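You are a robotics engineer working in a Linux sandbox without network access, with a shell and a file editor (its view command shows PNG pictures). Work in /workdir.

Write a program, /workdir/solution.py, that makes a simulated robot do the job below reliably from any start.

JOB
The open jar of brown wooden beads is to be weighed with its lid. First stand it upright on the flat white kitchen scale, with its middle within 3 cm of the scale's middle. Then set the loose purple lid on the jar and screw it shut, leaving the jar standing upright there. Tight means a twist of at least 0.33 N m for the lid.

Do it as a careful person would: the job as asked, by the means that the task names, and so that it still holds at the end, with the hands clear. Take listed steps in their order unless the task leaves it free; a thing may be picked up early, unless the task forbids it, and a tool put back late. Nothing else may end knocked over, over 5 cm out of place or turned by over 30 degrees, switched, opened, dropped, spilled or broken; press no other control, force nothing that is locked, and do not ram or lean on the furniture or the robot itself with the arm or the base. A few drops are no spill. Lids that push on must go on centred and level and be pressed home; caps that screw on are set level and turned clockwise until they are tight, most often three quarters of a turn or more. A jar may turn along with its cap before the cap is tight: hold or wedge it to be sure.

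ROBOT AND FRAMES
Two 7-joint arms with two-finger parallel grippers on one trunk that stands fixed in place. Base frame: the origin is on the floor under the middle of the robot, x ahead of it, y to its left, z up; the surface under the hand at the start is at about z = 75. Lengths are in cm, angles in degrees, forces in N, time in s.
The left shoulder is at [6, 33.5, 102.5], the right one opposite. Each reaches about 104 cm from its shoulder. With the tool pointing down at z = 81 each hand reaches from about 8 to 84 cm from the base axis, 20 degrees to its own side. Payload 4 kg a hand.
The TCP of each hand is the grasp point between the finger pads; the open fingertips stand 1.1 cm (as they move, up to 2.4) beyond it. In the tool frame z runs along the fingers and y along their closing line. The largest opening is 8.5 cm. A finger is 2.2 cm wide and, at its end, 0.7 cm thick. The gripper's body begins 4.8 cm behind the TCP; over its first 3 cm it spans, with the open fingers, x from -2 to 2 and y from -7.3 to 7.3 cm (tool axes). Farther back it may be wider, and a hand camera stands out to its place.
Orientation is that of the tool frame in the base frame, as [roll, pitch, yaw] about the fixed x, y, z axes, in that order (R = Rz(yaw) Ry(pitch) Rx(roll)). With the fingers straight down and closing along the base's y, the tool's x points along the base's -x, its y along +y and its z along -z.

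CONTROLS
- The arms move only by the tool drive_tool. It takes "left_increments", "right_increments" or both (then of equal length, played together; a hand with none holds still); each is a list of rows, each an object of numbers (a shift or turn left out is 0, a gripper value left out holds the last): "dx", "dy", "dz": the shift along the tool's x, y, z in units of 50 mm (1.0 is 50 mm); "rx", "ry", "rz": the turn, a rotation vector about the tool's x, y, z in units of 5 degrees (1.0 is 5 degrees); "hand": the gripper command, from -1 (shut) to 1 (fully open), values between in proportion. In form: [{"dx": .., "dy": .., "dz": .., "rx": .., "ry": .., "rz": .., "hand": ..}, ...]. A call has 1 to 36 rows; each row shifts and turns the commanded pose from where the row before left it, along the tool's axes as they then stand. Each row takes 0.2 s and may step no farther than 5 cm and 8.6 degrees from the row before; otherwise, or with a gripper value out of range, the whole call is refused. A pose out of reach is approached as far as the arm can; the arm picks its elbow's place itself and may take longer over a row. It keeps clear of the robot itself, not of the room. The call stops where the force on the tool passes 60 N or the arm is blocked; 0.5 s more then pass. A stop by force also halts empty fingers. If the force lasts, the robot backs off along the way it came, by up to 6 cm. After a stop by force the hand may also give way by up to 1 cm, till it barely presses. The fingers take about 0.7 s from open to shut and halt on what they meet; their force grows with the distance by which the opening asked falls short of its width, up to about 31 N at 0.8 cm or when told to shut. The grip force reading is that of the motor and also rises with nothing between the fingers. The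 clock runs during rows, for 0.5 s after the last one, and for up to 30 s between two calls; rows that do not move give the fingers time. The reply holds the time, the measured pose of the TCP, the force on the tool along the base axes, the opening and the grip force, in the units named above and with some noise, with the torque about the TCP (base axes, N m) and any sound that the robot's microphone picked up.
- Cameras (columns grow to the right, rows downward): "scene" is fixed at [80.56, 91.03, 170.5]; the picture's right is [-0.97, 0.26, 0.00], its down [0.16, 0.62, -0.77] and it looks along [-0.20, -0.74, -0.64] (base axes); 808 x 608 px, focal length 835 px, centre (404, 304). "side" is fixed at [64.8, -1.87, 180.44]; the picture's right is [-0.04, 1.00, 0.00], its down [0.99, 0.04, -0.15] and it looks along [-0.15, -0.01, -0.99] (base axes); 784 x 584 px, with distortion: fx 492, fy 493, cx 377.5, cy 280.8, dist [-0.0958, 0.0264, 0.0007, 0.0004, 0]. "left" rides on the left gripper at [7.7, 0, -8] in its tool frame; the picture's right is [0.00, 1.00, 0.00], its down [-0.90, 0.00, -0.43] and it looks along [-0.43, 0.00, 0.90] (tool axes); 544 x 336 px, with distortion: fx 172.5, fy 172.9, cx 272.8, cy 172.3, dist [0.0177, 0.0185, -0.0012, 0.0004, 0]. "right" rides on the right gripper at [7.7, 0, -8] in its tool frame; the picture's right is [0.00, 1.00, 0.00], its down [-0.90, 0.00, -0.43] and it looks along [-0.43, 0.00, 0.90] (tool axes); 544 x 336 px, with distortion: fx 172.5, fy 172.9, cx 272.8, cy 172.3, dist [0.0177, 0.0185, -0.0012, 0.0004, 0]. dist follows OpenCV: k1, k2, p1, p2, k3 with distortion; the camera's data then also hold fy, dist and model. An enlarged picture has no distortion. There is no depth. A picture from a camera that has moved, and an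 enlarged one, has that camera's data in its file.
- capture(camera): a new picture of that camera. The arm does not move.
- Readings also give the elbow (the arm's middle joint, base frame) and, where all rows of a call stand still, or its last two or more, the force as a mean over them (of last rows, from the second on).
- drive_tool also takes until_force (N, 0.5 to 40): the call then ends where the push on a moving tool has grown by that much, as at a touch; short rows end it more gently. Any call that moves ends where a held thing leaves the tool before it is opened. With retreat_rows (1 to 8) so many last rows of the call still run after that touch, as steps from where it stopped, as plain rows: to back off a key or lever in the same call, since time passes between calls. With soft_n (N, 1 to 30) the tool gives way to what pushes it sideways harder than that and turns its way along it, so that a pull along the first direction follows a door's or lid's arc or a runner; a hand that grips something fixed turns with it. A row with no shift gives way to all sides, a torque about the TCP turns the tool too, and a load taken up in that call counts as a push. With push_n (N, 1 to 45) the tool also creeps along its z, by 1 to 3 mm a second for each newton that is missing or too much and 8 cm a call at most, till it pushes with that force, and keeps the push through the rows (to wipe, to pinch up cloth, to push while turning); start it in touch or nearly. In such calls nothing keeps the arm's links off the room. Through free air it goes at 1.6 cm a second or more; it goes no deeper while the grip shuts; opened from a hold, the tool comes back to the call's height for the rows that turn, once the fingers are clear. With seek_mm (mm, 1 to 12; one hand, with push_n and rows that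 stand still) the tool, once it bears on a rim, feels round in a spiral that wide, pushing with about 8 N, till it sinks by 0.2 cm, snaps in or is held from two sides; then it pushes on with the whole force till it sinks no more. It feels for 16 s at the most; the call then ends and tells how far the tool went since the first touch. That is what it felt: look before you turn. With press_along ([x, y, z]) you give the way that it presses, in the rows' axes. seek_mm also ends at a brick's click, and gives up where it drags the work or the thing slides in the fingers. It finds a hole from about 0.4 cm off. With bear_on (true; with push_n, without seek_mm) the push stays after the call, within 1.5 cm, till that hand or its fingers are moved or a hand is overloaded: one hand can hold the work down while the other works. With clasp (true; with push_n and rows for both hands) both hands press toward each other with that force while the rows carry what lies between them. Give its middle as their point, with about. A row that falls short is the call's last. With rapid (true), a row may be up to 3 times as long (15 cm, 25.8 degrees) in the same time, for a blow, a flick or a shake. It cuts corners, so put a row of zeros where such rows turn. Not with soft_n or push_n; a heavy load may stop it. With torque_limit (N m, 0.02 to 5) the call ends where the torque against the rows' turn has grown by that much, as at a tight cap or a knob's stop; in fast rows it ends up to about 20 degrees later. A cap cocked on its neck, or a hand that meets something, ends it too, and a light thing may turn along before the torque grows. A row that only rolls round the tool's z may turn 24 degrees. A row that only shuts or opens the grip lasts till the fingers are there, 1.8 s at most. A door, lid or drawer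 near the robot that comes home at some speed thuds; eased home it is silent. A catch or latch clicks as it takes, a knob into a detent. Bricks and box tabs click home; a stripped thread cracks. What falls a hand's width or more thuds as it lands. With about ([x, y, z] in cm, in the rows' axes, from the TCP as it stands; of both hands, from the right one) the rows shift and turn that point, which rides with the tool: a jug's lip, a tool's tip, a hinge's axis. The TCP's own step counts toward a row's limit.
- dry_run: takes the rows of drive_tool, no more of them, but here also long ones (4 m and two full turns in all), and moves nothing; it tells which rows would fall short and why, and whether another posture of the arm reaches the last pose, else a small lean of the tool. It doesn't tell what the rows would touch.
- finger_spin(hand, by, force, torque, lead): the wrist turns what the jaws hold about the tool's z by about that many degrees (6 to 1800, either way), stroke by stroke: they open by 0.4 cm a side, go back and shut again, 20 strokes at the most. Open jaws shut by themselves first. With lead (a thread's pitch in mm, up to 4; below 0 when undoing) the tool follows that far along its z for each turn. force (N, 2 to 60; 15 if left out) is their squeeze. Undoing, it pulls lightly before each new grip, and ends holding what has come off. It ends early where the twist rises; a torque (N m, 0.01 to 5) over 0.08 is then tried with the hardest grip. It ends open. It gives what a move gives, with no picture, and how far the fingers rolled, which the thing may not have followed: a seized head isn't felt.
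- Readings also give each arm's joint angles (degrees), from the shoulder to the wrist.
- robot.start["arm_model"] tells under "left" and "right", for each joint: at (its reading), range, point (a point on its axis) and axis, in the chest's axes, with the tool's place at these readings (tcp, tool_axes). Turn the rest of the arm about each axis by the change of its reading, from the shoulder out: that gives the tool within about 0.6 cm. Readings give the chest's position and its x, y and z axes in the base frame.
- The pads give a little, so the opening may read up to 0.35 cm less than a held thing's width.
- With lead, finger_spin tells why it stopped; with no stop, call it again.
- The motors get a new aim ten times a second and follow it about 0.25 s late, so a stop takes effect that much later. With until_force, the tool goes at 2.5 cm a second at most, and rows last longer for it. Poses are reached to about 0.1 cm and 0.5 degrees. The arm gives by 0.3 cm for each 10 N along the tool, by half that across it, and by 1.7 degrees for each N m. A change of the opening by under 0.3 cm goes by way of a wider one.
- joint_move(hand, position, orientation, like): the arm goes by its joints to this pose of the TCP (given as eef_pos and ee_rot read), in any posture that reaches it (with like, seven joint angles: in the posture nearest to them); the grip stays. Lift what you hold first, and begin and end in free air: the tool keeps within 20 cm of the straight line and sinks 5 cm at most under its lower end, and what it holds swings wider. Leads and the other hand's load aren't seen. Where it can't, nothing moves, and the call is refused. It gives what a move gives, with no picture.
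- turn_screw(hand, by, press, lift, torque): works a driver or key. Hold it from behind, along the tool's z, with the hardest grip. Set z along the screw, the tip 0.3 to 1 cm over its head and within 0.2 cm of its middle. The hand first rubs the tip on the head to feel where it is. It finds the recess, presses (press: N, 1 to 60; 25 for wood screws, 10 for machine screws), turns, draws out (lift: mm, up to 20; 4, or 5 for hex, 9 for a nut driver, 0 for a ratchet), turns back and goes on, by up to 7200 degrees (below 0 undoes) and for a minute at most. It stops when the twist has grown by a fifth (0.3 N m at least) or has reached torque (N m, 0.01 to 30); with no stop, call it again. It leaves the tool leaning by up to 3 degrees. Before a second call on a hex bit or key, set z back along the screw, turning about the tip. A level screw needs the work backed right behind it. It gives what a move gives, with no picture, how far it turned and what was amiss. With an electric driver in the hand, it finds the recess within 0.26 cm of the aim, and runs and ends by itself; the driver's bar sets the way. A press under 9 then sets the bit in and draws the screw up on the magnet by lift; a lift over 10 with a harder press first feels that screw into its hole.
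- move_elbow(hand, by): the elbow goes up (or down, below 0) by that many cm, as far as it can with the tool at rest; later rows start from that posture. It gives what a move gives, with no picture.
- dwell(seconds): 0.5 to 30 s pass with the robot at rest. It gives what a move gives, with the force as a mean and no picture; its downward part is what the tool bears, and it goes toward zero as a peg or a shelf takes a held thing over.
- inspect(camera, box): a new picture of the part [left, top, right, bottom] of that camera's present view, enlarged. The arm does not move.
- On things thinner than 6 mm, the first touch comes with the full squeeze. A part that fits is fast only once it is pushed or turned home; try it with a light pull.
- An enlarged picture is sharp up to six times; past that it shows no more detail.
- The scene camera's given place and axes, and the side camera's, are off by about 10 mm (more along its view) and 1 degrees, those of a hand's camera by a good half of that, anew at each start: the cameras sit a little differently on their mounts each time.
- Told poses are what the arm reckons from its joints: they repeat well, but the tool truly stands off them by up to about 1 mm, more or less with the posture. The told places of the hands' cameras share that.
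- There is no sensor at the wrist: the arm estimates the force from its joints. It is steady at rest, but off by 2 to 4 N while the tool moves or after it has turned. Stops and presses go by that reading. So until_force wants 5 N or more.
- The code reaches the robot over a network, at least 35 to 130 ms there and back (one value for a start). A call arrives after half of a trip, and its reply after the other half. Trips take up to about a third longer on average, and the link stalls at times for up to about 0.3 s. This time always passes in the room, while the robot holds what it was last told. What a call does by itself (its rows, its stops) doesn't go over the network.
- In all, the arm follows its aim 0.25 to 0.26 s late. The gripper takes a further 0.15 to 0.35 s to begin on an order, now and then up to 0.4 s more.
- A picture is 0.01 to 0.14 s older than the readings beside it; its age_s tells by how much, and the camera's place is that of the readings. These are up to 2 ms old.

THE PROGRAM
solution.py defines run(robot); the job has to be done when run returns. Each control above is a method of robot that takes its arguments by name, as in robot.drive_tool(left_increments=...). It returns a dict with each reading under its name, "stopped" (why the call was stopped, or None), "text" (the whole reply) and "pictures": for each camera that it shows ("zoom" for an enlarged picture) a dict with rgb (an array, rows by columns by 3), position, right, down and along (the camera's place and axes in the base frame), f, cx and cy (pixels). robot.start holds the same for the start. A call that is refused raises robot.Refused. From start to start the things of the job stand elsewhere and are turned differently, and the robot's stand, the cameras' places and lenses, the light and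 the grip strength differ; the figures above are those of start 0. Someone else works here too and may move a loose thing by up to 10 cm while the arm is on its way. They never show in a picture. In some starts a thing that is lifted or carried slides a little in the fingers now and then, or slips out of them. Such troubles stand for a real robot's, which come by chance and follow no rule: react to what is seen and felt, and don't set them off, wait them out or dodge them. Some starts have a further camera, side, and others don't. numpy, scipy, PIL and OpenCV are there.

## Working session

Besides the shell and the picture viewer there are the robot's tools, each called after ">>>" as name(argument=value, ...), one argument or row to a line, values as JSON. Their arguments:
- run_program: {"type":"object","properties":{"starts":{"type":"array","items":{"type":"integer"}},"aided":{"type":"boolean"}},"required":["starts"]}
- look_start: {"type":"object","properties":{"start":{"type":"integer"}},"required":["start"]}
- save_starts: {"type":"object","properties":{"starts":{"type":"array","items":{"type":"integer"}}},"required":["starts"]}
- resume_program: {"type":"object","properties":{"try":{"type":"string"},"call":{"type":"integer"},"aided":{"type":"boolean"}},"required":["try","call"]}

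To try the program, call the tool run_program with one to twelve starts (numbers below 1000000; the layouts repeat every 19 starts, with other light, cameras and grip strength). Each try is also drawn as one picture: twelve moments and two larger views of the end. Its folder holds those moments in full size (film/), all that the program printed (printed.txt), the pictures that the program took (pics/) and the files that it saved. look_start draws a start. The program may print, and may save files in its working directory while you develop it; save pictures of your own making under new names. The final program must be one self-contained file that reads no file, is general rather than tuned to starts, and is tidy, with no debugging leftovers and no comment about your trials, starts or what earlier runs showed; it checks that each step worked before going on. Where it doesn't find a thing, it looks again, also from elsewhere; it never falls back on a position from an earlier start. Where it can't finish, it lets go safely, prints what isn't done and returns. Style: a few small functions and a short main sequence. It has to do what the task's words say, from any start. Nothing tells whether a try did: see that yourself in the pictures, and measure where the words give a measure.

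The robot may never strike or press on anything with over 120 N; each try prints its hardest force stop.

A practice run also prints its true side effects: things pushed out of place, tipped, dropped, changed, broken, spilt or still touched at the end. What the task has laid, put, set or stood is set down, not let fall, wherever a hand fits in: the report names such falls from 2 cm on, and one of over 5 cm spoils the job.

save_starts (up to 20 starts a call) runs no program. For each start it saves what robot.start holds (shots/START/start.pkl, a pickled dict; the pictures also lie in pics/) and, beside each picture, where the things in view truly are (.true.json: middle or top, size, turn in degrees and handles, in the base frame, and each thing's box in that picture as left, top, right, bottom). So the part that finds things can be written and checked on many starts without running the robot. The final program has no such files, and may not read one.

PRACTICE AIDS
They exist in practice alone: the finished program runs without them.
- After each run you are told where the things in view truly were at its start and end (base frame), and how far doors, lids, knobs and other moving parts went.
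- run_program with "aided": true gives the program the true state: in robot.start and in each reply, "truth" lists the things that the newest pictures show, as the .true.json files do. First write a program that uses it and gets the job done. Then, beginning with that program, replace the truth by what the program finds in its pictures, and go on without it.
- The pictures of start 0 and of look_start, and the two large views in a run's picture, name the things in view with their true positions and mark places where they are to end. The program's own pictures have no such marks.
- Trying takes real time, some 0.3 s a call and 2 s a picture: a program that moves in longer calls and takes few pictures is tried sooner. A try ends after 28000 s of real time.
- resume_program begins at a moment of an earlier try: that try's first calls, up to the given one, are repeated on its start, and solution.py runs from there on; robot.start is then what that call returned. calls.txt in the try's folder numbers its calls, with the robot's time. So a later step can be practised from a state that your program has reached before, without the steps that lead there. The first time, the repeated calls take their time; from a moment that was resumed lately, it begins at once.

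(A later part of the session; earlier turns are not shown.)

```bash
cd /workdir; wc -l solution.py; cat solution.py
```

```text
863 solution.py
"""Stand the open bead jar on the kitchen scale, then screw its lid on.

The right hand carries and steadies the jar; the left hand watches the scale and works the lid.
Lengths are in cm, angles in degrees and twists in N m, all in the base frame unless named otherwise.
"""
from collections import namedtuple

import cv2
import numpy as np
from scipy.optimize import least_squares
from scipy.spatial.transform import Rotation

Picture = namedtuple('Picture', 'rgb position frame focal middle bend')
Round = namedtuple('Round', 'name radius thick top hollow')
Seen = namedtuple('Seen', 'centre axis quality picture')
Grip = namedtuple('Grip', 'centre axis')
Scale = namedtuple('Scale', 'centre yaw score')

UP = np.array([0.0, 0.0, 1.0])
TABLE_Z = 75.0
BENCH = np.array([[15.0, -70.0], [110.0, 50.0]])
GRID = 0.25

# A round thing is placed by the middle of its upper face. The clear jar is known by its purple neck ring.
LID = Round('lid', radius=2.55, thick=1.5, top=1.5, hollow=False)
JAR = Round('jar', radius=2.55, thick=0.12, top=7.87, hollow=True)
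SHUT_JAR = Round('shut jar', radius=2.55, thick=1.9, top=9.65, hollow=False)
# Heights of the lid's top over the ring: lying on the rim, and at the most when it has gone over the neck.
ON_RIM, OVER_NECK = 2.85, 2.45
# A level lid's outline fits at least this well; one that hangs on the rim tilts by that much.
LEVEL_FIT, HANG_TILT = 0.84, 24
SCALE_HALF, SCALE_THICK = np.array([11.0, 8.5]), 1.8

OPEN = 8.5
# The arms: how far the wrist may be from the shoulder, and the joint angles that each hand works near.
WRIST_TO_TCP = 31.0
STRETCHES = {'left': (27.0, 71.5), 'right': (36.0, 71.5)}
SHOULDERS = {'left': np.array([6.0, 33.5, 102.5]), 'right': np.array([6.0, -33.5, 102.5])}
POSTURES = {'left': [10, 10, 0, 100, 0, 30, 0], 'right': [-20, 45, 0, 120, 110, -80, 0]}
JAR_AZIMUTH, CARRY_LEAN, CARRY_HEIGHT, HOLD_LEAN, HOLD_HEIGHT = 65, 65, 4.0, 80, 5.0
LID_AZIMUTH, LID_LEAN, FLIP_AZIMUTH = -22, 35, 55
LOOKOUTS = ((42, 15, 108), (62, 10, 108), (40, -5, 110), (42, 36, 108))

# Screwing slows at SNUG and ends at HOME, or a little past TIGHT; a stop before LEAST_TURN means a cocked lid.
SNUG, TIGHT, HOME = 0.25, 0.42, 0.68
LEAST_TURN = 180
GIVE_PER_TWIST = 1.7


class Setback(Exception):
    """A step did not work out."""


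# ---------------------------------------------------------------- geometry

def heading(azimuth):
    return np.array([np.cos(np.radians(azimuth)), np.sin(np.radians(azimuth)), 0.0])


def hand_axes(azimuth, lean):
    """Tool axes with the fingers toward azimuth, lean off straight down, and the camera uppermost."""
    z = heading(azimuth) * np.sin(np.radians(lean)) - UP * np.cos(np.radians(lean))
    y = heading(azimuth - 90)
    return np.column_stack([np.cross(y, z), y, z])


def apart(a, b):
    """Level distance between two points."""
    return np.linalg.norm(a[:2] - b[:2])


def at_height(point, height):
    return np.array([point[0], point[1], height])


def tilt(axis):
    return np.degrees(np.arccos(min(axis[2], 1.0)))


def around(point, half):
    return point[:2] + np.array([[-half], [half]])


def circle(radius, count):
    angles = np.arange(count) * 2 * np.pi / count
    return radius * np.column_stack([np.cos(angles), np.sin(angles), np.zeros(count)])


def off_scale(scale, point):
    """How far a point lies outside the scale's outline; below 0 inside it."""
    local = [(point - scale.centre) @ heading(scale.yaw + turn) for turn in (0, 90)]
    return max(np.abs(local) - SCALE_HALF)


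# ---------------------------------------------------------------- pictures

def as_picture(data):
    frame = np.column_stack([data['right'], data['down'], data['along']])
    return Picture(data['rgb'], np.array(data['position']), frame, np.array([data['f'], data.get('fy', data['f'])]),
                   np.array([data['cx'], data['cy']]), data.get('dist', (0, 0))[:2])


def remounted(picture, error):
    """The picture with its camera shifted by error[:3] and turned by error[3:], in its own axes."""
    return picture._replace(position=picture.position + picture.frame @ error[:3],
                            frame=picture.frame @ Rotation.from_rotvec(error[3:]).as_matrix())


def project(picture, points):
    local = (points - picture.position) @ picture.frame
    flat = local[..., :2] / np.maximum(local[..., 2:], 1e-3)
    square = np.minimum((flat ** 2).sum(-1, keepdims=True), 4.0)
    return picture.middle + picture.focal * flat * (1 + picture.bend[0] * square + picture.bend[1] * square ** 2)


def pixels_per_cm(picture, point):
    return picture.focal[0] / max((point - picture.position) @ picture.frame[:, 2], 1.0)


def sample(image, pixels):
    pixels = np.clip(pixels, -1e4, 1e4).astype(np.float32)
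    return cv2.remap(image, pixels[..., 0], pixels[..., 1], cv2.INTER_LINEAR, borderValue=np.nan)


def plan_view(picture, image, height, area):
    """The image as it lies on a level plane, with the place of each grid point."""
    xs, ys = (np.arange(low, high, GRID) for low, high in area.T)
    places = np.stack(np.meshgrid(xs, ys, [height], indexing='ij'), -1)[:, :, 0]
    return places, sample(image, project(picture, places))


def shifted(plan, offset):
    move = np.float32([[1, 0, -offset[1] / GRID], [0, 1, -offset[0] / GRID]])
    return cv2.warpAffine(plan, move, plan.shape[::-1], borderValue=np.nan)


def purple(picture):
    rgb = cv2.GaussianBlur(picture.rgb.astype(np.float32), (0, 0), 0.8)
    return (rgb[..., 2] - rgb[..., 1]) / (rgb.mean(-1) + 40)


def spot_round(picture, shape, height, area, count):
    """The likeliest places of a purple disc or ring at that height."""
    places, plan = plan_view(picture, purple(picture), height - shape.thick / 2, area)
    contrast = []
    for way in circle(1, 16):
        if shape.hollow:
            band = np.maximum.reduce([shifted(plan, way * radius) for radius in (2.15, 2.4, 2.65)])
            contrast.append(band - np.maximum(shifted(plan, way * 1.3), shifted(plan, way * 3.5)))
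        else:
            contrast.append(np.minimum(plan, shifted(plan, way * 1.7)) - shifted(plan, way * 4.0))
    score = np.sort(np.nan_to_num(contrast), axis=0)[2:9].mean(0)
    score = cv2.GaussianBlur(score, (0, 0), 0.5 if shape.hollow else 2.0)
    found = []
    while len(found) < count and score.max() > 0.02:
        best = places[np.unravel_index(score.argmax(), score.shape)]
        found.append(at_height(best, height))
        score[np.linalg.norm(places - best, axis=-1) < 4] = 0
    return found


def silhouette(picture, shape, place, normals):
    """The outermost pixel along each normal, for a shape at place = (centre, tilt about x and y)."""
    rim = circle(shape.radius, 120)
    body = Rotation.from_rotvec([*place[3:], 0]).apply(np.vstack([rim, rim - shape.thick * UP]))
    pixels = project(picture, place[:3] + body)
    return pixels[np.argmax(normals @ pixels.T, axis=1)]


def fit_round(picture, shape, centre, free_tilt):
    """Fit the shape to the purple outline; quality is the share of the outline that agrees."""
    tint, normals, zoom = purple(picture), circle(1, 90)[:, :2], pixels_per_cm(picture, centre)
    place = np.array([*centre, 0.0, 0.0])
    for reach in (0.7, 0.35, 0.2, 0.2):
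        steps = np.arange(-reach * zoom - 2, reach * zoom + 2, 0.5)
        outline = silhouette(picture, shape, place, normals)
        profile = sample(tint, outline[:, None] + steps[:, None] * normals[:, None])
        fall = np.nan_to_num(profile[:, :-6] - profile[:, 6:])
        near_peak = np.abs(np.arange(fall.shape[1]) - fall.argmax(1)[:, None]) <= 4
        weight = np.maximum(fall, 0) ** 2 * near_peak + 1e-12
        edge = (outline * normals).sum(1) + weight @ steps[3:-3] / weight.sum(1)
        clear = fall.max(1) > 0.04

        def misfit(trial):
            gaps = ((silhouette(picture, shape, trial, normals) * normals).sum(1) - edge) / zoom
            return np.r_[gaps * clear, trial[3:] * (0.05 if free_tilt else 50)]

        place = least_squares(misfit, place, loss='cauchy', f_scale=reach / 8, max_nfev=40).x
    quality = np.mean(clear & (np.abs(misfit(place)[:-2]) < 0.03 + 0.7 / zoom))
    if not shape.hollow:
        quality *= np.mean(sample(tint, project(picture, place[:3] + circle(0.9, 12)[None])) > 0.05)
    return Seen(place[:3], Rotation.from_rotvec([*place[3:], 0]).apply(UP), quality, picture)


def upside_down(lid):
    """An upturned lid is shaded along the inside of its wall."""
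    grey = lid.picture.rgb.astype(np.float32).mean(-1)
    middle, wall = (np.median(sample(grey, project(lid.picture, lid.centre + circle(radius, 48)[None])))
                    for radius in (0.5, 2.05))
    return wall < 0.8 * middle


def spot_scale(picture, area):
    """The best match for a rectangle of the scale's size that is whiter than its surroundings."""
    blue = cv2.GaussianBlur(picture.rgb[..., 2].astype(np.float32), (0, 0), 0.7)
    places, plan = plan_view(picture, np.log(blue + 20), TABLE_Z + SCALE_THICK, area)
    matches = []
    for yaw in range(0, 180, 3):
        sides = []
        for side in range(4):
            normal, tangent = heading(yaw + 90 * side), heading(yaw + 90 * side + 90)
            out, half = np.roll(SCALE_HALF, side)
            step = np.clip(np.nan_to_num(shifted(plan, -0.6 * normal) - shifted(plan, 0.6 * normal)) / 0.15, -1, 1)
            sides.append(np.mean([shifted(step, normal * out + tangent * along)
                                  for along in np.linspace(2 - half, half - 2, 7)], 0))
        sides = np.nan_to_num(sides)
        score = cv2.GaussianBlur(0.75 * sides.mean(0) + 0.25 * sides.min(0), (0, 0), 1.5)
        matches.append(Scale(places[np.unravel_index(score.argmax(), score.shape)], yaw, score.max()))
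    return max(matches, key=lambda match: match.score)


# ---------------------------------------------------------------- the robot

class Camera:
    """A camera, with its present view and the mounting error that has been measured for it."""

    def __init__(self, robot, name):
        self.robot, self.name = robot, name
        self.view = as_picture(robot.start['pictures'][name])
        self.error = np.zeros(6)

    def capture(self):
        return remounted(as_picture(self.robot.capture(camera=self.name)['pictures'][self.name]), self.error)

    def look(self, shape, guess, sinks=(0,), free_tilt=False):
        """Measure a round thing near guess, or that much lower, in an enlarged picture; None if it isn't there."""
        middle, half = project(self.view, guess), max(24, 5 * pixels_per_cm(self.view, guess))
        size = np.array(self.view.rgb.shape[1::-1])
        if np.any(middle < 0) or np.any(middle > size):
            return None
        box = np.clip([middle - half, middle + half], 0, size).astype(int).ravel().tolist()
        reply = self.robot.inspect(camera=self.name, box=box)
        picture = remounted(as_picture(reply['pictures']['zoom']), self.error)
        fits = [fit_round(picture, shape, centre, free_tilt) for sink in sinks
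                for centre in spot_round(picture, shape, guess[2] - sink, around(guess, 8), 1)]
        fits = [fit for fit in fits if fit.quality > 0.5 and tilt(fit.axis) < 35
                and -2.5 < guess[2] - fit.centre[2] < max(sinks) + 2.5]
        return max(fits, key=lambda fit: fit.quality - tilt(fit.axis) / 100, default=None)


class Hand:
    """An arm with its gripper and camera, as of the latest reading."""

    def __init__(self, robot, side):
        self.robot, self.side, self.camera = robot, side, Camera(robot, side)
        self.gripping = False
        self.read(robot.start)
        view = self.camera.view
        self.mount = (view.position - self.position) @ self.axes, self.axes.T @ view.frame

    def read(self, reply):
        self.position = np.array(reply[self.side + '_eef_pos'])
        self.axes = Rotation.from_euler('xyz', reply[self.side + '_ee_rot'], degrees=True).as_matrix()
        self.azimuth = np.degrees(np.arctan2(self.axes[0, 1], -self.axes[1, 1]))
        self.width = reply[self.side + '_gripper_width']

    def follow(self, reply):
        self.read(reply)
        self.camera.view = self.camera.view._replace(position=self.position + self.axes @ self.mount[0],
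                                                     frame=self.axes @ self.mount[1])
        return reply

    def drive(self, rows, **options):
        return self.follow(self.robot.drive_tool(**{self.side + '_increments': rows}, **options))

    def glide(self, position, axes, step, turn, **options):
        """One straight call from the present pose to the given one, in rows of at most step cm and turn degrees."""
        spin = Rotation.from_matrix(self.axes.T @ axes).as_rotvec(degrees=True)
        shift = (position - self.position) @ self.axes
        count = int(np.clip(np.ceil(max(np.linalg.norm(shift) / step, np.linalg.norm(spin) / turn)), 1, 35))
        rows = []
        for row in range(count):
            along = Rotation.from_rotvec(-spin * row / count, degrees=True).apply(shift)
            rows.append(dict(zip(('dx', 'dy', 'dz', 'rx', 'ry', 'rz'), (np.r_[along, spin] / count / 5).tolist())))
        return self.drive(rows + [{'dx': 0.0}], **options)

    def move(self, position, axes=None, step=3.0, within=0.4, wary=False):
        """Go through free air to a pose, and correct until it is met; a wary move is slow and ends at a touch."""
        axes = self.axes if axes is None else axes
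        for _ in range(4):
            stopped = self.glide(position, axes, step, 2.3 * step, **({'until_force': 15} if wary else {}))['stopped']
            miss = np.linalg.norm(position - self.position)
            if stopped or miss < within:
                break
        if stopped or miss > 1.0:
            raise Setback(f'the {self.side} hand did not get to its place: {stopped or "out of reach"}')

    def rise(self, height):
        if self.position[2] < height - 1:
            self.move(at_height(self.position, height), step=1.5)

    def swing(self, position, axes):
        """Go by the joints, well over the table, into the posture that this hand works in."""
        self.rise(TABLE_Z + 23)
        angles = Rotation.from_matrix(axes).as_euler('xyz', degrees=True)
        self.follow(self.robot.joint_move(hand=self.side, position=list(map(float, position)),
                                          orientation=angles.tolist(), like=POSTURES[self.side]))

    def lower(self, depth, step=0.15):
        """Sink by up to depth, ending at a touch; tells whether it touched."""
        return bool(self.glide(self.position - depth * UP, self.axes, step, 1.0, until_force=5)['stopped'])

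    def grip(self, width):
        self.drive([{'hand': 2 * width / OPEN - 1}])
        self.gripping = width == 0

    def workable(self, position, lean, azimuths):
        """Those azimuths at which the arm is neither too folded nor too stretched at that place."""
        wrists = [position - WRIST_TO_TCP * hand_axes(azimuth, lean)[:, 2] for azimuth in azimuths]
< truncated lines 322-520 >
...asured camera."""
    left = cell.left
    cell.jar = cell.find(cell.right, JAR)
    if cell.lid is None:
        cell.lid = cell.lid_rest = cell.find(left, LID)
    cell.find_scale()
    if apart(cell.watch_scale(), cell.jar) > 1.5:
        move_jar(cell)
    seen = left.camera.look(JAR, cell.jar)
    if not seen or apart(seen.centre, cell.find_scale()) > 2.2:
        raise Setback('the jar does not stand in the middle of the scale')
    print(f'The jar stands {apart(seen.centre, cell.scale.centre):.1f} cm from the middle of the scale.')
    last = last_azimuth(left, seen.centre + 6 * UP)
    *_, from_beside, from_above = left.calibrate(seen.centre, (
        (LID_AZIMUTH, LID_LEAN, 7, 16), (LID_AZIMUTH, 55, 5, 6), (last, LID_LEAN, 1, 6),
        ((LID_AZIMUTH + last) / 2, LID_LEAN, 1, 6), (LID_AZIMUTH, LID_LEAN, 8, 5.6), (LID_AZIMUTH, LID_LEAN, 0.4, 4)))
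    cell.jar, cell.parallax, cell.jar_stands = from_above, from_above - from_beside, True


# ---------------------------------------------------------------- the lid

def last_azimuth(left, position):
    """How far clockwise the left hand can turn at that place."""
    return left.workable(position, LID_LEAN, range(LID_AZIMUTH - 10, -72, -2))[-1]


def lid_pose(lid, azimuth=LID_AZIMUTH, axis=UP):
    """The pose in which the fingers close square to the lid, their lowest corners just over its lower edge."""
    roll = np.arctan2(axis @ heading(azimuth - 90), axis[2])
    axes = Rotation.from_rotvec(roll * heading(azimuth)).as_matrix() @ hand_axes(azimuth, LID_LEAN)
    return lid - (LID.thick - 0.2) * axis - 0.2 * heading(azimuth) - axes @ [-1.1, 0, 2.14], axes


def lid_path(cell, lid):
    """Poses straight down to the lid, turned so that the hand keeps clear of the jar and the scale's edge."""
    def room(azimuth):
        across, back = heading(azimuth + 90), -heading(azimuth)
        fingers = [lid - 4.5 * across, lid + 4.5 * across]
        body = [lid + 3.5 * back + side * across for side in (-7.3, 0, 7.3)] + [lid + 9 * back]
        edge = [off_scale(cell.scale, finger) for finger in fingers if off_scale(cell.scale, lid) > 0]
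        as_it_is = abs(azimuth - cell.left.azimuth) < 3
        return min(2.0, *edge, *(apart(part, cell.jar) - 3.5 for part in fingers + body)) + 0.4 * as_it_is

    turns = np.array([0, 12, -12, 24, -24, 36, -36, 48, -48, -60, -72])
    position, axes = lid_pose(lid, max(cell.left.workable(lid + 7 * UP, LID_LEAN, LID_AZIMUTH + turns), key=room))
    return [(position + up * UP, axes) for up in (14, 6)]


def shut_on_lid(left, lid):
    left.grip(0)
    seen = left.camera.look(LID, lid)
    if not seen or not 4.7 < left.width < 5.4:
        raise Setback('the lid is not in the hand')
    return left.held(seen)


def reach_round_lid(left, lid):
    """Lower the open fingers beside the lid, where a light touch gives the height; tells whether they got there."""
    position, axes = lid_pose(lid, left.azimuth)
    blocked = left.glide(position + 1.2 * UP, axes, 0.5, 3.0, until_force=15)['stopped']
    if blocked or not left.lower(2.6) or left.position[2] > position[2] + 0.45:
        return False
    left.move(at_height(position, left.position[2] + 0.6), within=0.15)
    return True


def drag_lid_out(cell):
    """Draw a hemmed-in lid some way toward a freer place with the shut fingertips."""
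    left = cell.left
    free = cell.jar - 8 * heading(0) if off_scale(cell.scale, cell.lid) < 0 else cell.lid_rest
    way = at_height(free - cell.lid, 0) * 5 / max(apart(free, cell.lid), 5)
    left.rise(cell.lid[2] + 8)
    left.grip(0)
    left.move(*lid_pose(cell.lid + 3 * UP, left.azimuth), wary=True)
    if left.lower(3.8):
        left.glide(left.position + way, left.axes, 0.3, 1.0, push_n=4)
        cell.lid = cell.lid + way
    left.rise(cell.lid[2] + 8)
    left.grip(7.0)


def put_lid_back(cell):
    """Lay the held lid on the free place where it was first found."""
    left, cell.lid = cell.left, cell.lid_rest
    rest = lid_pose(at_height(cell.lid, TABLE_Z + LID.top), left.azimuth)[0]
    height = max(left.position[2] + 1.5, rest[2] + (4.0 if left.position[0] < cell.jar[0] - 5 else 13.0))
    for stop in (at_height(left.position, height), at_height(rest, height), rest + 2.0 * UP):
        left.move(stop, wary=True)
    left.lower(3.0)
    left.grip(7.0)


def turn_lid_over(left, lid):
    """Right an upturned lid in two quarter turns, standing it on its edge between them."""
    before, after = hand_axes(FLIP_AZIMUTH, 50), hand_axes(FLIP_AZIMUTH, -40)
    left.rise(TABLE_Z + 13)
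    left.move(at_height(lid, TABLE_Z + 11), before)
    for middle, in_hand in ((LID.thick / 2, [-0.9, 0, 1.6]), (LID.radius, [0.55, 0, 1.95])):
        left.move(at_height(lid, TABLE_Z + middle) - before @ in_hand, before, 1.2, within=0.15, wary=True)
        left.grip(0)
        if left.width < 4.7:
            break
        for axes in (before, after):
            left.move(at_height(lid, TABLE_Z + 4.0) - axes @ in_hand, axes, step=1.2)
        left.lower(4.0)
        left.grip(OPEN)
    left.grip(7.0)
    left.swing(at_height(lid, TABLE_Z + 23), hand_axes(LID_AZIMUTH, LID_LEAN))


def fetch_lid(cell):
    """Take the lid up level; one that is hemmed in, askew or upside down is first put right."""
    left = cell.left
    for _ in range(6):
        left.rise(TABLE_Z + 19)
        seen = cell.close_in(left, LID, cell.lid, lambda centre: lid_path(cell, centre))
        cell.lid, at_rest = seen.centre, apart(seen.centre, cell.lid_rest) < 5
        if at_rest and upside_down(seen):
            print('The lid lies upside down; turning it over.')
            turn_lid_over(left, cell.lid)
        elif not reach_round_lid(left, cell.lid):
            print('The fingers do not get down beside the lid; drawing it out.')
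            drag_lid_out(cell)
        else:
            grip = shut_on_lid(left, cell.lid)
            if at_rest or (seen.quality >= LEVEL_FIT and not upside_down(seen)):
                return grip
            print('The lid lies askew or upside down; taking it back to the free table.')
            put_lid_back(cell)
    raise Setback('the lid cannot be brought to lie level')


def carry_lid(left, grip, goal, azimuth=LID_AZIMUTH):
    """Bring the lid level to goal, and see how it then lies in the fingers."""
    left.move(*upright_pose(grip, goal, hand_axes(azimuth, LID_LEAN)), step=1.2)
    seen = left.camera.look(LID, left.place_of(grip))
    if not seen or left.width < 4.7:
        raise Setback('the lid slipped out of the fingers')
    return grip._replace(centre=left.held(seen).centre)


def bring_lid(cell, grip):
    """Carry the lid low as far as the jar's foot, then up to where the left camera sees the ring past it."""
    left, goal = cell.left, cell.jar + (ON_RIM + 1.5) * UP - 7.5 * heading(LID_AZIMUTH)
    place, foot = left.place_of(grip), at_height(cell.jar - 6.7 * heading(0), TABLE_Z + SCALE_THICK + LID.top + 1.0)
    if place[0] < foot[0] - 2:
        grip = carry_lid(left, grip, at_height(place, foot[2]), left.azimuth)
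        grip, place = carry_lid(left, grip, foot), foot
    return carry_lid(left, carry_lid(left, grip, at_height(place, goal[2]), left.azimuth), goal)


def hold_open_jar(cell):
    if apart(grasp_jar(cell, HOLD_LEAN, HOLD_HEIGHT).centre, cell.jar) > 1.5:
        cell.jar_stands = False
        raise Setback('the jar has been moved')


def hold_capped_jar(cell):
    """Steady the jar where the left camera has seen its lid; gives the lid's centre."""
    for pose in jar_path(cell, cell.jar, HOLD_LEAN, HOLD_HEIGHT):
        cell.right.move(*pose, wary=True)
    lid = shut_on_jar(cell.right, cell.left.camera, LID, cell.jar + OVER_NECK * UP).centre
    cell.jar = at_height(lid, cell.jar[2])
    return lid


def set_lid(cell, grip):
    """Steady the jar with the right hand and lower the lid over its neck, aiming anew if it lands on the rim."""
    left = cell.left
    grip = bring_lid(cell, grip)
    hold_open_jar(cell)
    for nudge in (*np.zeros((2, 3)), *circle(-0.08, 5)):
        ring = left.camera.look(JAR, cell.jar)
        if not ring:
            raise Setback('the jar went out of sight')
        cell.jar, cell.turned = ring.centre + cell.parallax, 0.0
        aim = cell.jar + nudge + ON_RIM * UP
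        grip = carry_lid(left, grip, aim + 1.3 * UP)
        for clearance in (0.9, 0.6, 0.35):
            left.glide(*upright_pose(grip, aim + clearance * UP, hand_axes(LID_AZIMUTH, LID_LEAN)), 0.15, 1.0)
        left.lower(2.0, step=0.1)
        seen = left.camera.look(LID, left.place_of(grip))
        if not seen:
            raise Setback('the lid slipped out of the fingers')
        if seen.centre[2] - cell.jar[2] < OVER_NECK:
            return seen.centre
        if seen.centre[2] - cell.jar[2] > ON_RIM + 0.25:
            raise Setback('the lid has tilted in the fingers')
        print('The lid did not go over the neck; aiming again.')
        grip = bring_lid(cell, grip)
    raise Setback('the lid does not go over the neck')


def regrip_lid(cell, lid, azimuth):
    """Let the lid settle, take it again at that azimuth, and give the unloaded right hand's azimuth."""
    left, right = cell.left, cell.right
    left.grip(6.3)
    left.move(*lid_pose(lid, azimuth), within=0.12)
    right.follow(right.robot.dwell(seconds=0.5))
    left.grip(0)
    if not 4.7 < left.width < 5.4:
        raise Setback('the lid is not in the hand')
    return right.azimuth


def turn_lid(cell, angle):
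    """Turn the held lid clockwise about the jar's axis."""
    left, turn = cell.left, Rotation.from_euler('z', -angle, degrees=True).as_matrix()
    reply = left.glide(cell.jar + turn @ (left.position - cell.jar), turn @ left.axes, 1.0, 3.0)
    if reply['stopped']:
        raise Setback(f'the lid cannot be turned: {reply["stopped"]}')
    cell.right.follow(reply)
    cell.turned += angle


def screw_lid(cell, lid):
    """Turn the lid stroke by stroke until it is home; the twist shows in how far the steadying hand gives."""
    left = cell.left
    last, twist, past_tight = last_azimuth(left, lid_pose(lid)[0]), 0.0, 0.0
    for _ in range(20):
        unloaded = regrip_lid(cell, at_height(cell.jar, lid[2] - 0.3 * min(cell.turned / 270, 1)), LID_AZIMUTH)
        while left.azimuth - 2 > last:
            angle = min(7.0 if twist < SNUG else 1.5, left.azimuth - last)
            turn_lid(cell, angle)
            twist = (unloaded - cell.right.azimuth) / GIVE_PER_TWIST
            past_tight = past_tight + angle if twist > TIGHT else 0.0
            if twist > HOME or past_tight > 14:
                return twist
    raise Setback('the lid does not get tight')


def unscrew_lid(cell, lid):
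    """Turn the lid back until it is free of the thread."""
    last = last_azimuth(cell.left, lid_pose(lid)[0])
    while cell.turned > -20:
        regrip_lid(cell, at_height(cell.jar, lid[2]), last)
        turn_lid(cell, last - LID_AZIMUTH)
    cell.turned = 0.0


def take_lid_off(cell, seen):
    """Lay a lid that missed the neck back on the table; unless it looks round, it tips to the side that overhangs."""
    left, centre, axis = cell.left, seen.centre, UP
    if seen.quality < LEVEL_FIT:
        overhang = at_height(centre - cell.jar, 0) / apart(centre, cell.jar)
        axis = UP * np.cos(np.radians(HANG_TILT)) + overhang * np.sin(np.radians(HANG_TILT))
        centre = cell.jar + OVER_NECK * axis
    position, axes = lid_pose(centre, axis=axis)
    left.move(position + 3 * axis, axes)
    left.move(position, within=0.15, wary=True)
    left.grip(0)
    if left.width < 4.7:
        raise Setback('the lid is not in the hand')
    left.move(position + 3 * axis, step=0.5)
    left.move(position + 4 * UP, hand_axes(LID_AZIMUTH, LID_LEAN))
    put_lid_back(cell)


def lid_is_seated(cell):
    """Whether the lid sits over the neck already; if not, the jar is left open in its place."""
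    left, on_rim = cell.left, cell.jar + ON_RIM * UP
    left.grip(7.0)
    left.move(*lid_pose(on_rim + 3 * UP))
    ring = left.camera.look(JAR, cell.jar)
    if ring and np.linalg.norm(ring.centre - cell.jar) < 1.0:
        return False
    lid = left.camera.look(LID, on_rim)
    if not lid:
        cell.jar_stands = False
        raise Setback('the jar has been moved')
    if lid.quality >= LEVEL_FIT and lid.centre[2] - cell.jar[2] < OVER_NECK:
        cell.jar = at_height(lid.centre, cell.jar[2])
        return True
    print('The lid hangs on the rim; taking it back to the table.')
    take_lid_off(cell, lid)
    return False


def close_jar(cell):
    lid = hold_capped_jar(cell) if lid_is_seated(cell) else set_lid(cell, fetch_lid(cell))
    twist = screw_lid(cell, lid)
    print(f'The lid stopped after {cell.turned:.0f} degrees, at {twist:.2f} N m.')
    if cell.turned < LEAST_TURN:
        unscrew_lid(cell, lid)
        raise Setback('the lid bound too early to be on straight')
    cell.lid_tight = True


# ---------------------------------------------------------------- the job

def lid_engaged(cell):
    """Whether the left hand stands where it holds a lid that has gone over the neck."""
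    highest = lid_pose(cell.jar + OVER_NECK * UP)[0]
    return apart(cell.left.position, highest) < 2.0 and cell.left.position[2] < highest[2] + 0.2


def clear_hands(cell):
    """Put down whatever is held in the air, let go, and draw both hands back."""
    left, right = cell.left, cell.right
    if left.gripping and left.width > 4.0 and not lid_engaged(cell):
        put_lid_back(cell)
    if left.position[2] < TABLE_Z + 20:
        left.grip(7.0)
        left.rise(TABLE_Z + 21)
    if right.gripping and not cell.jar_stands:
        right.lower(4.5)
    if right.gripping or right.position[2] < TABLE_Z + 12:
        release_jar(right)


def check_result(cell):
    middle = cell.watch_scale()
    seen = cell.left.camera.look(SHUT_JAR, cell.jar + (SHUT_JAR.top - JAR.top) * UP)
    if not seen or apart(seen.centre, middle) > 3.0:
        raise Setback('the shut jar is not seen in the middle of the scale')
    print(f'Done: the shut jar stands {apart(seen.centre, middle):.1f} cm from the middle of the scale.')


def attempt(step, cell):
    """Tell whether the step went through."""
    try:
        step(cell)
    except (Setback, cell.left.robot.Refused) as problem:
        print(f'Setback: {problem}.')
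        return False
    return True


def do_rest(cell):
    if not cell.jar_stands:
        stand_jar(cell)
    if not cell.lid_tight:
        close_jar(cell)
    clear_hands(cell)
    check_result(cell)


def run(robot):
    cell = Cell(robot)
    for _ in range(12):
        if attempt(do_rest, cell):
            return
        attempt(clear_hands, cell)
    steps = {'standing the jar on the scale': cell.jar_stands, 'screwing the lid shut': cell.lid_tight,
             'the final check': False}
    print('Not done: ' + ', '.join(step for step, done in steps.items() if not done) + '.')
```

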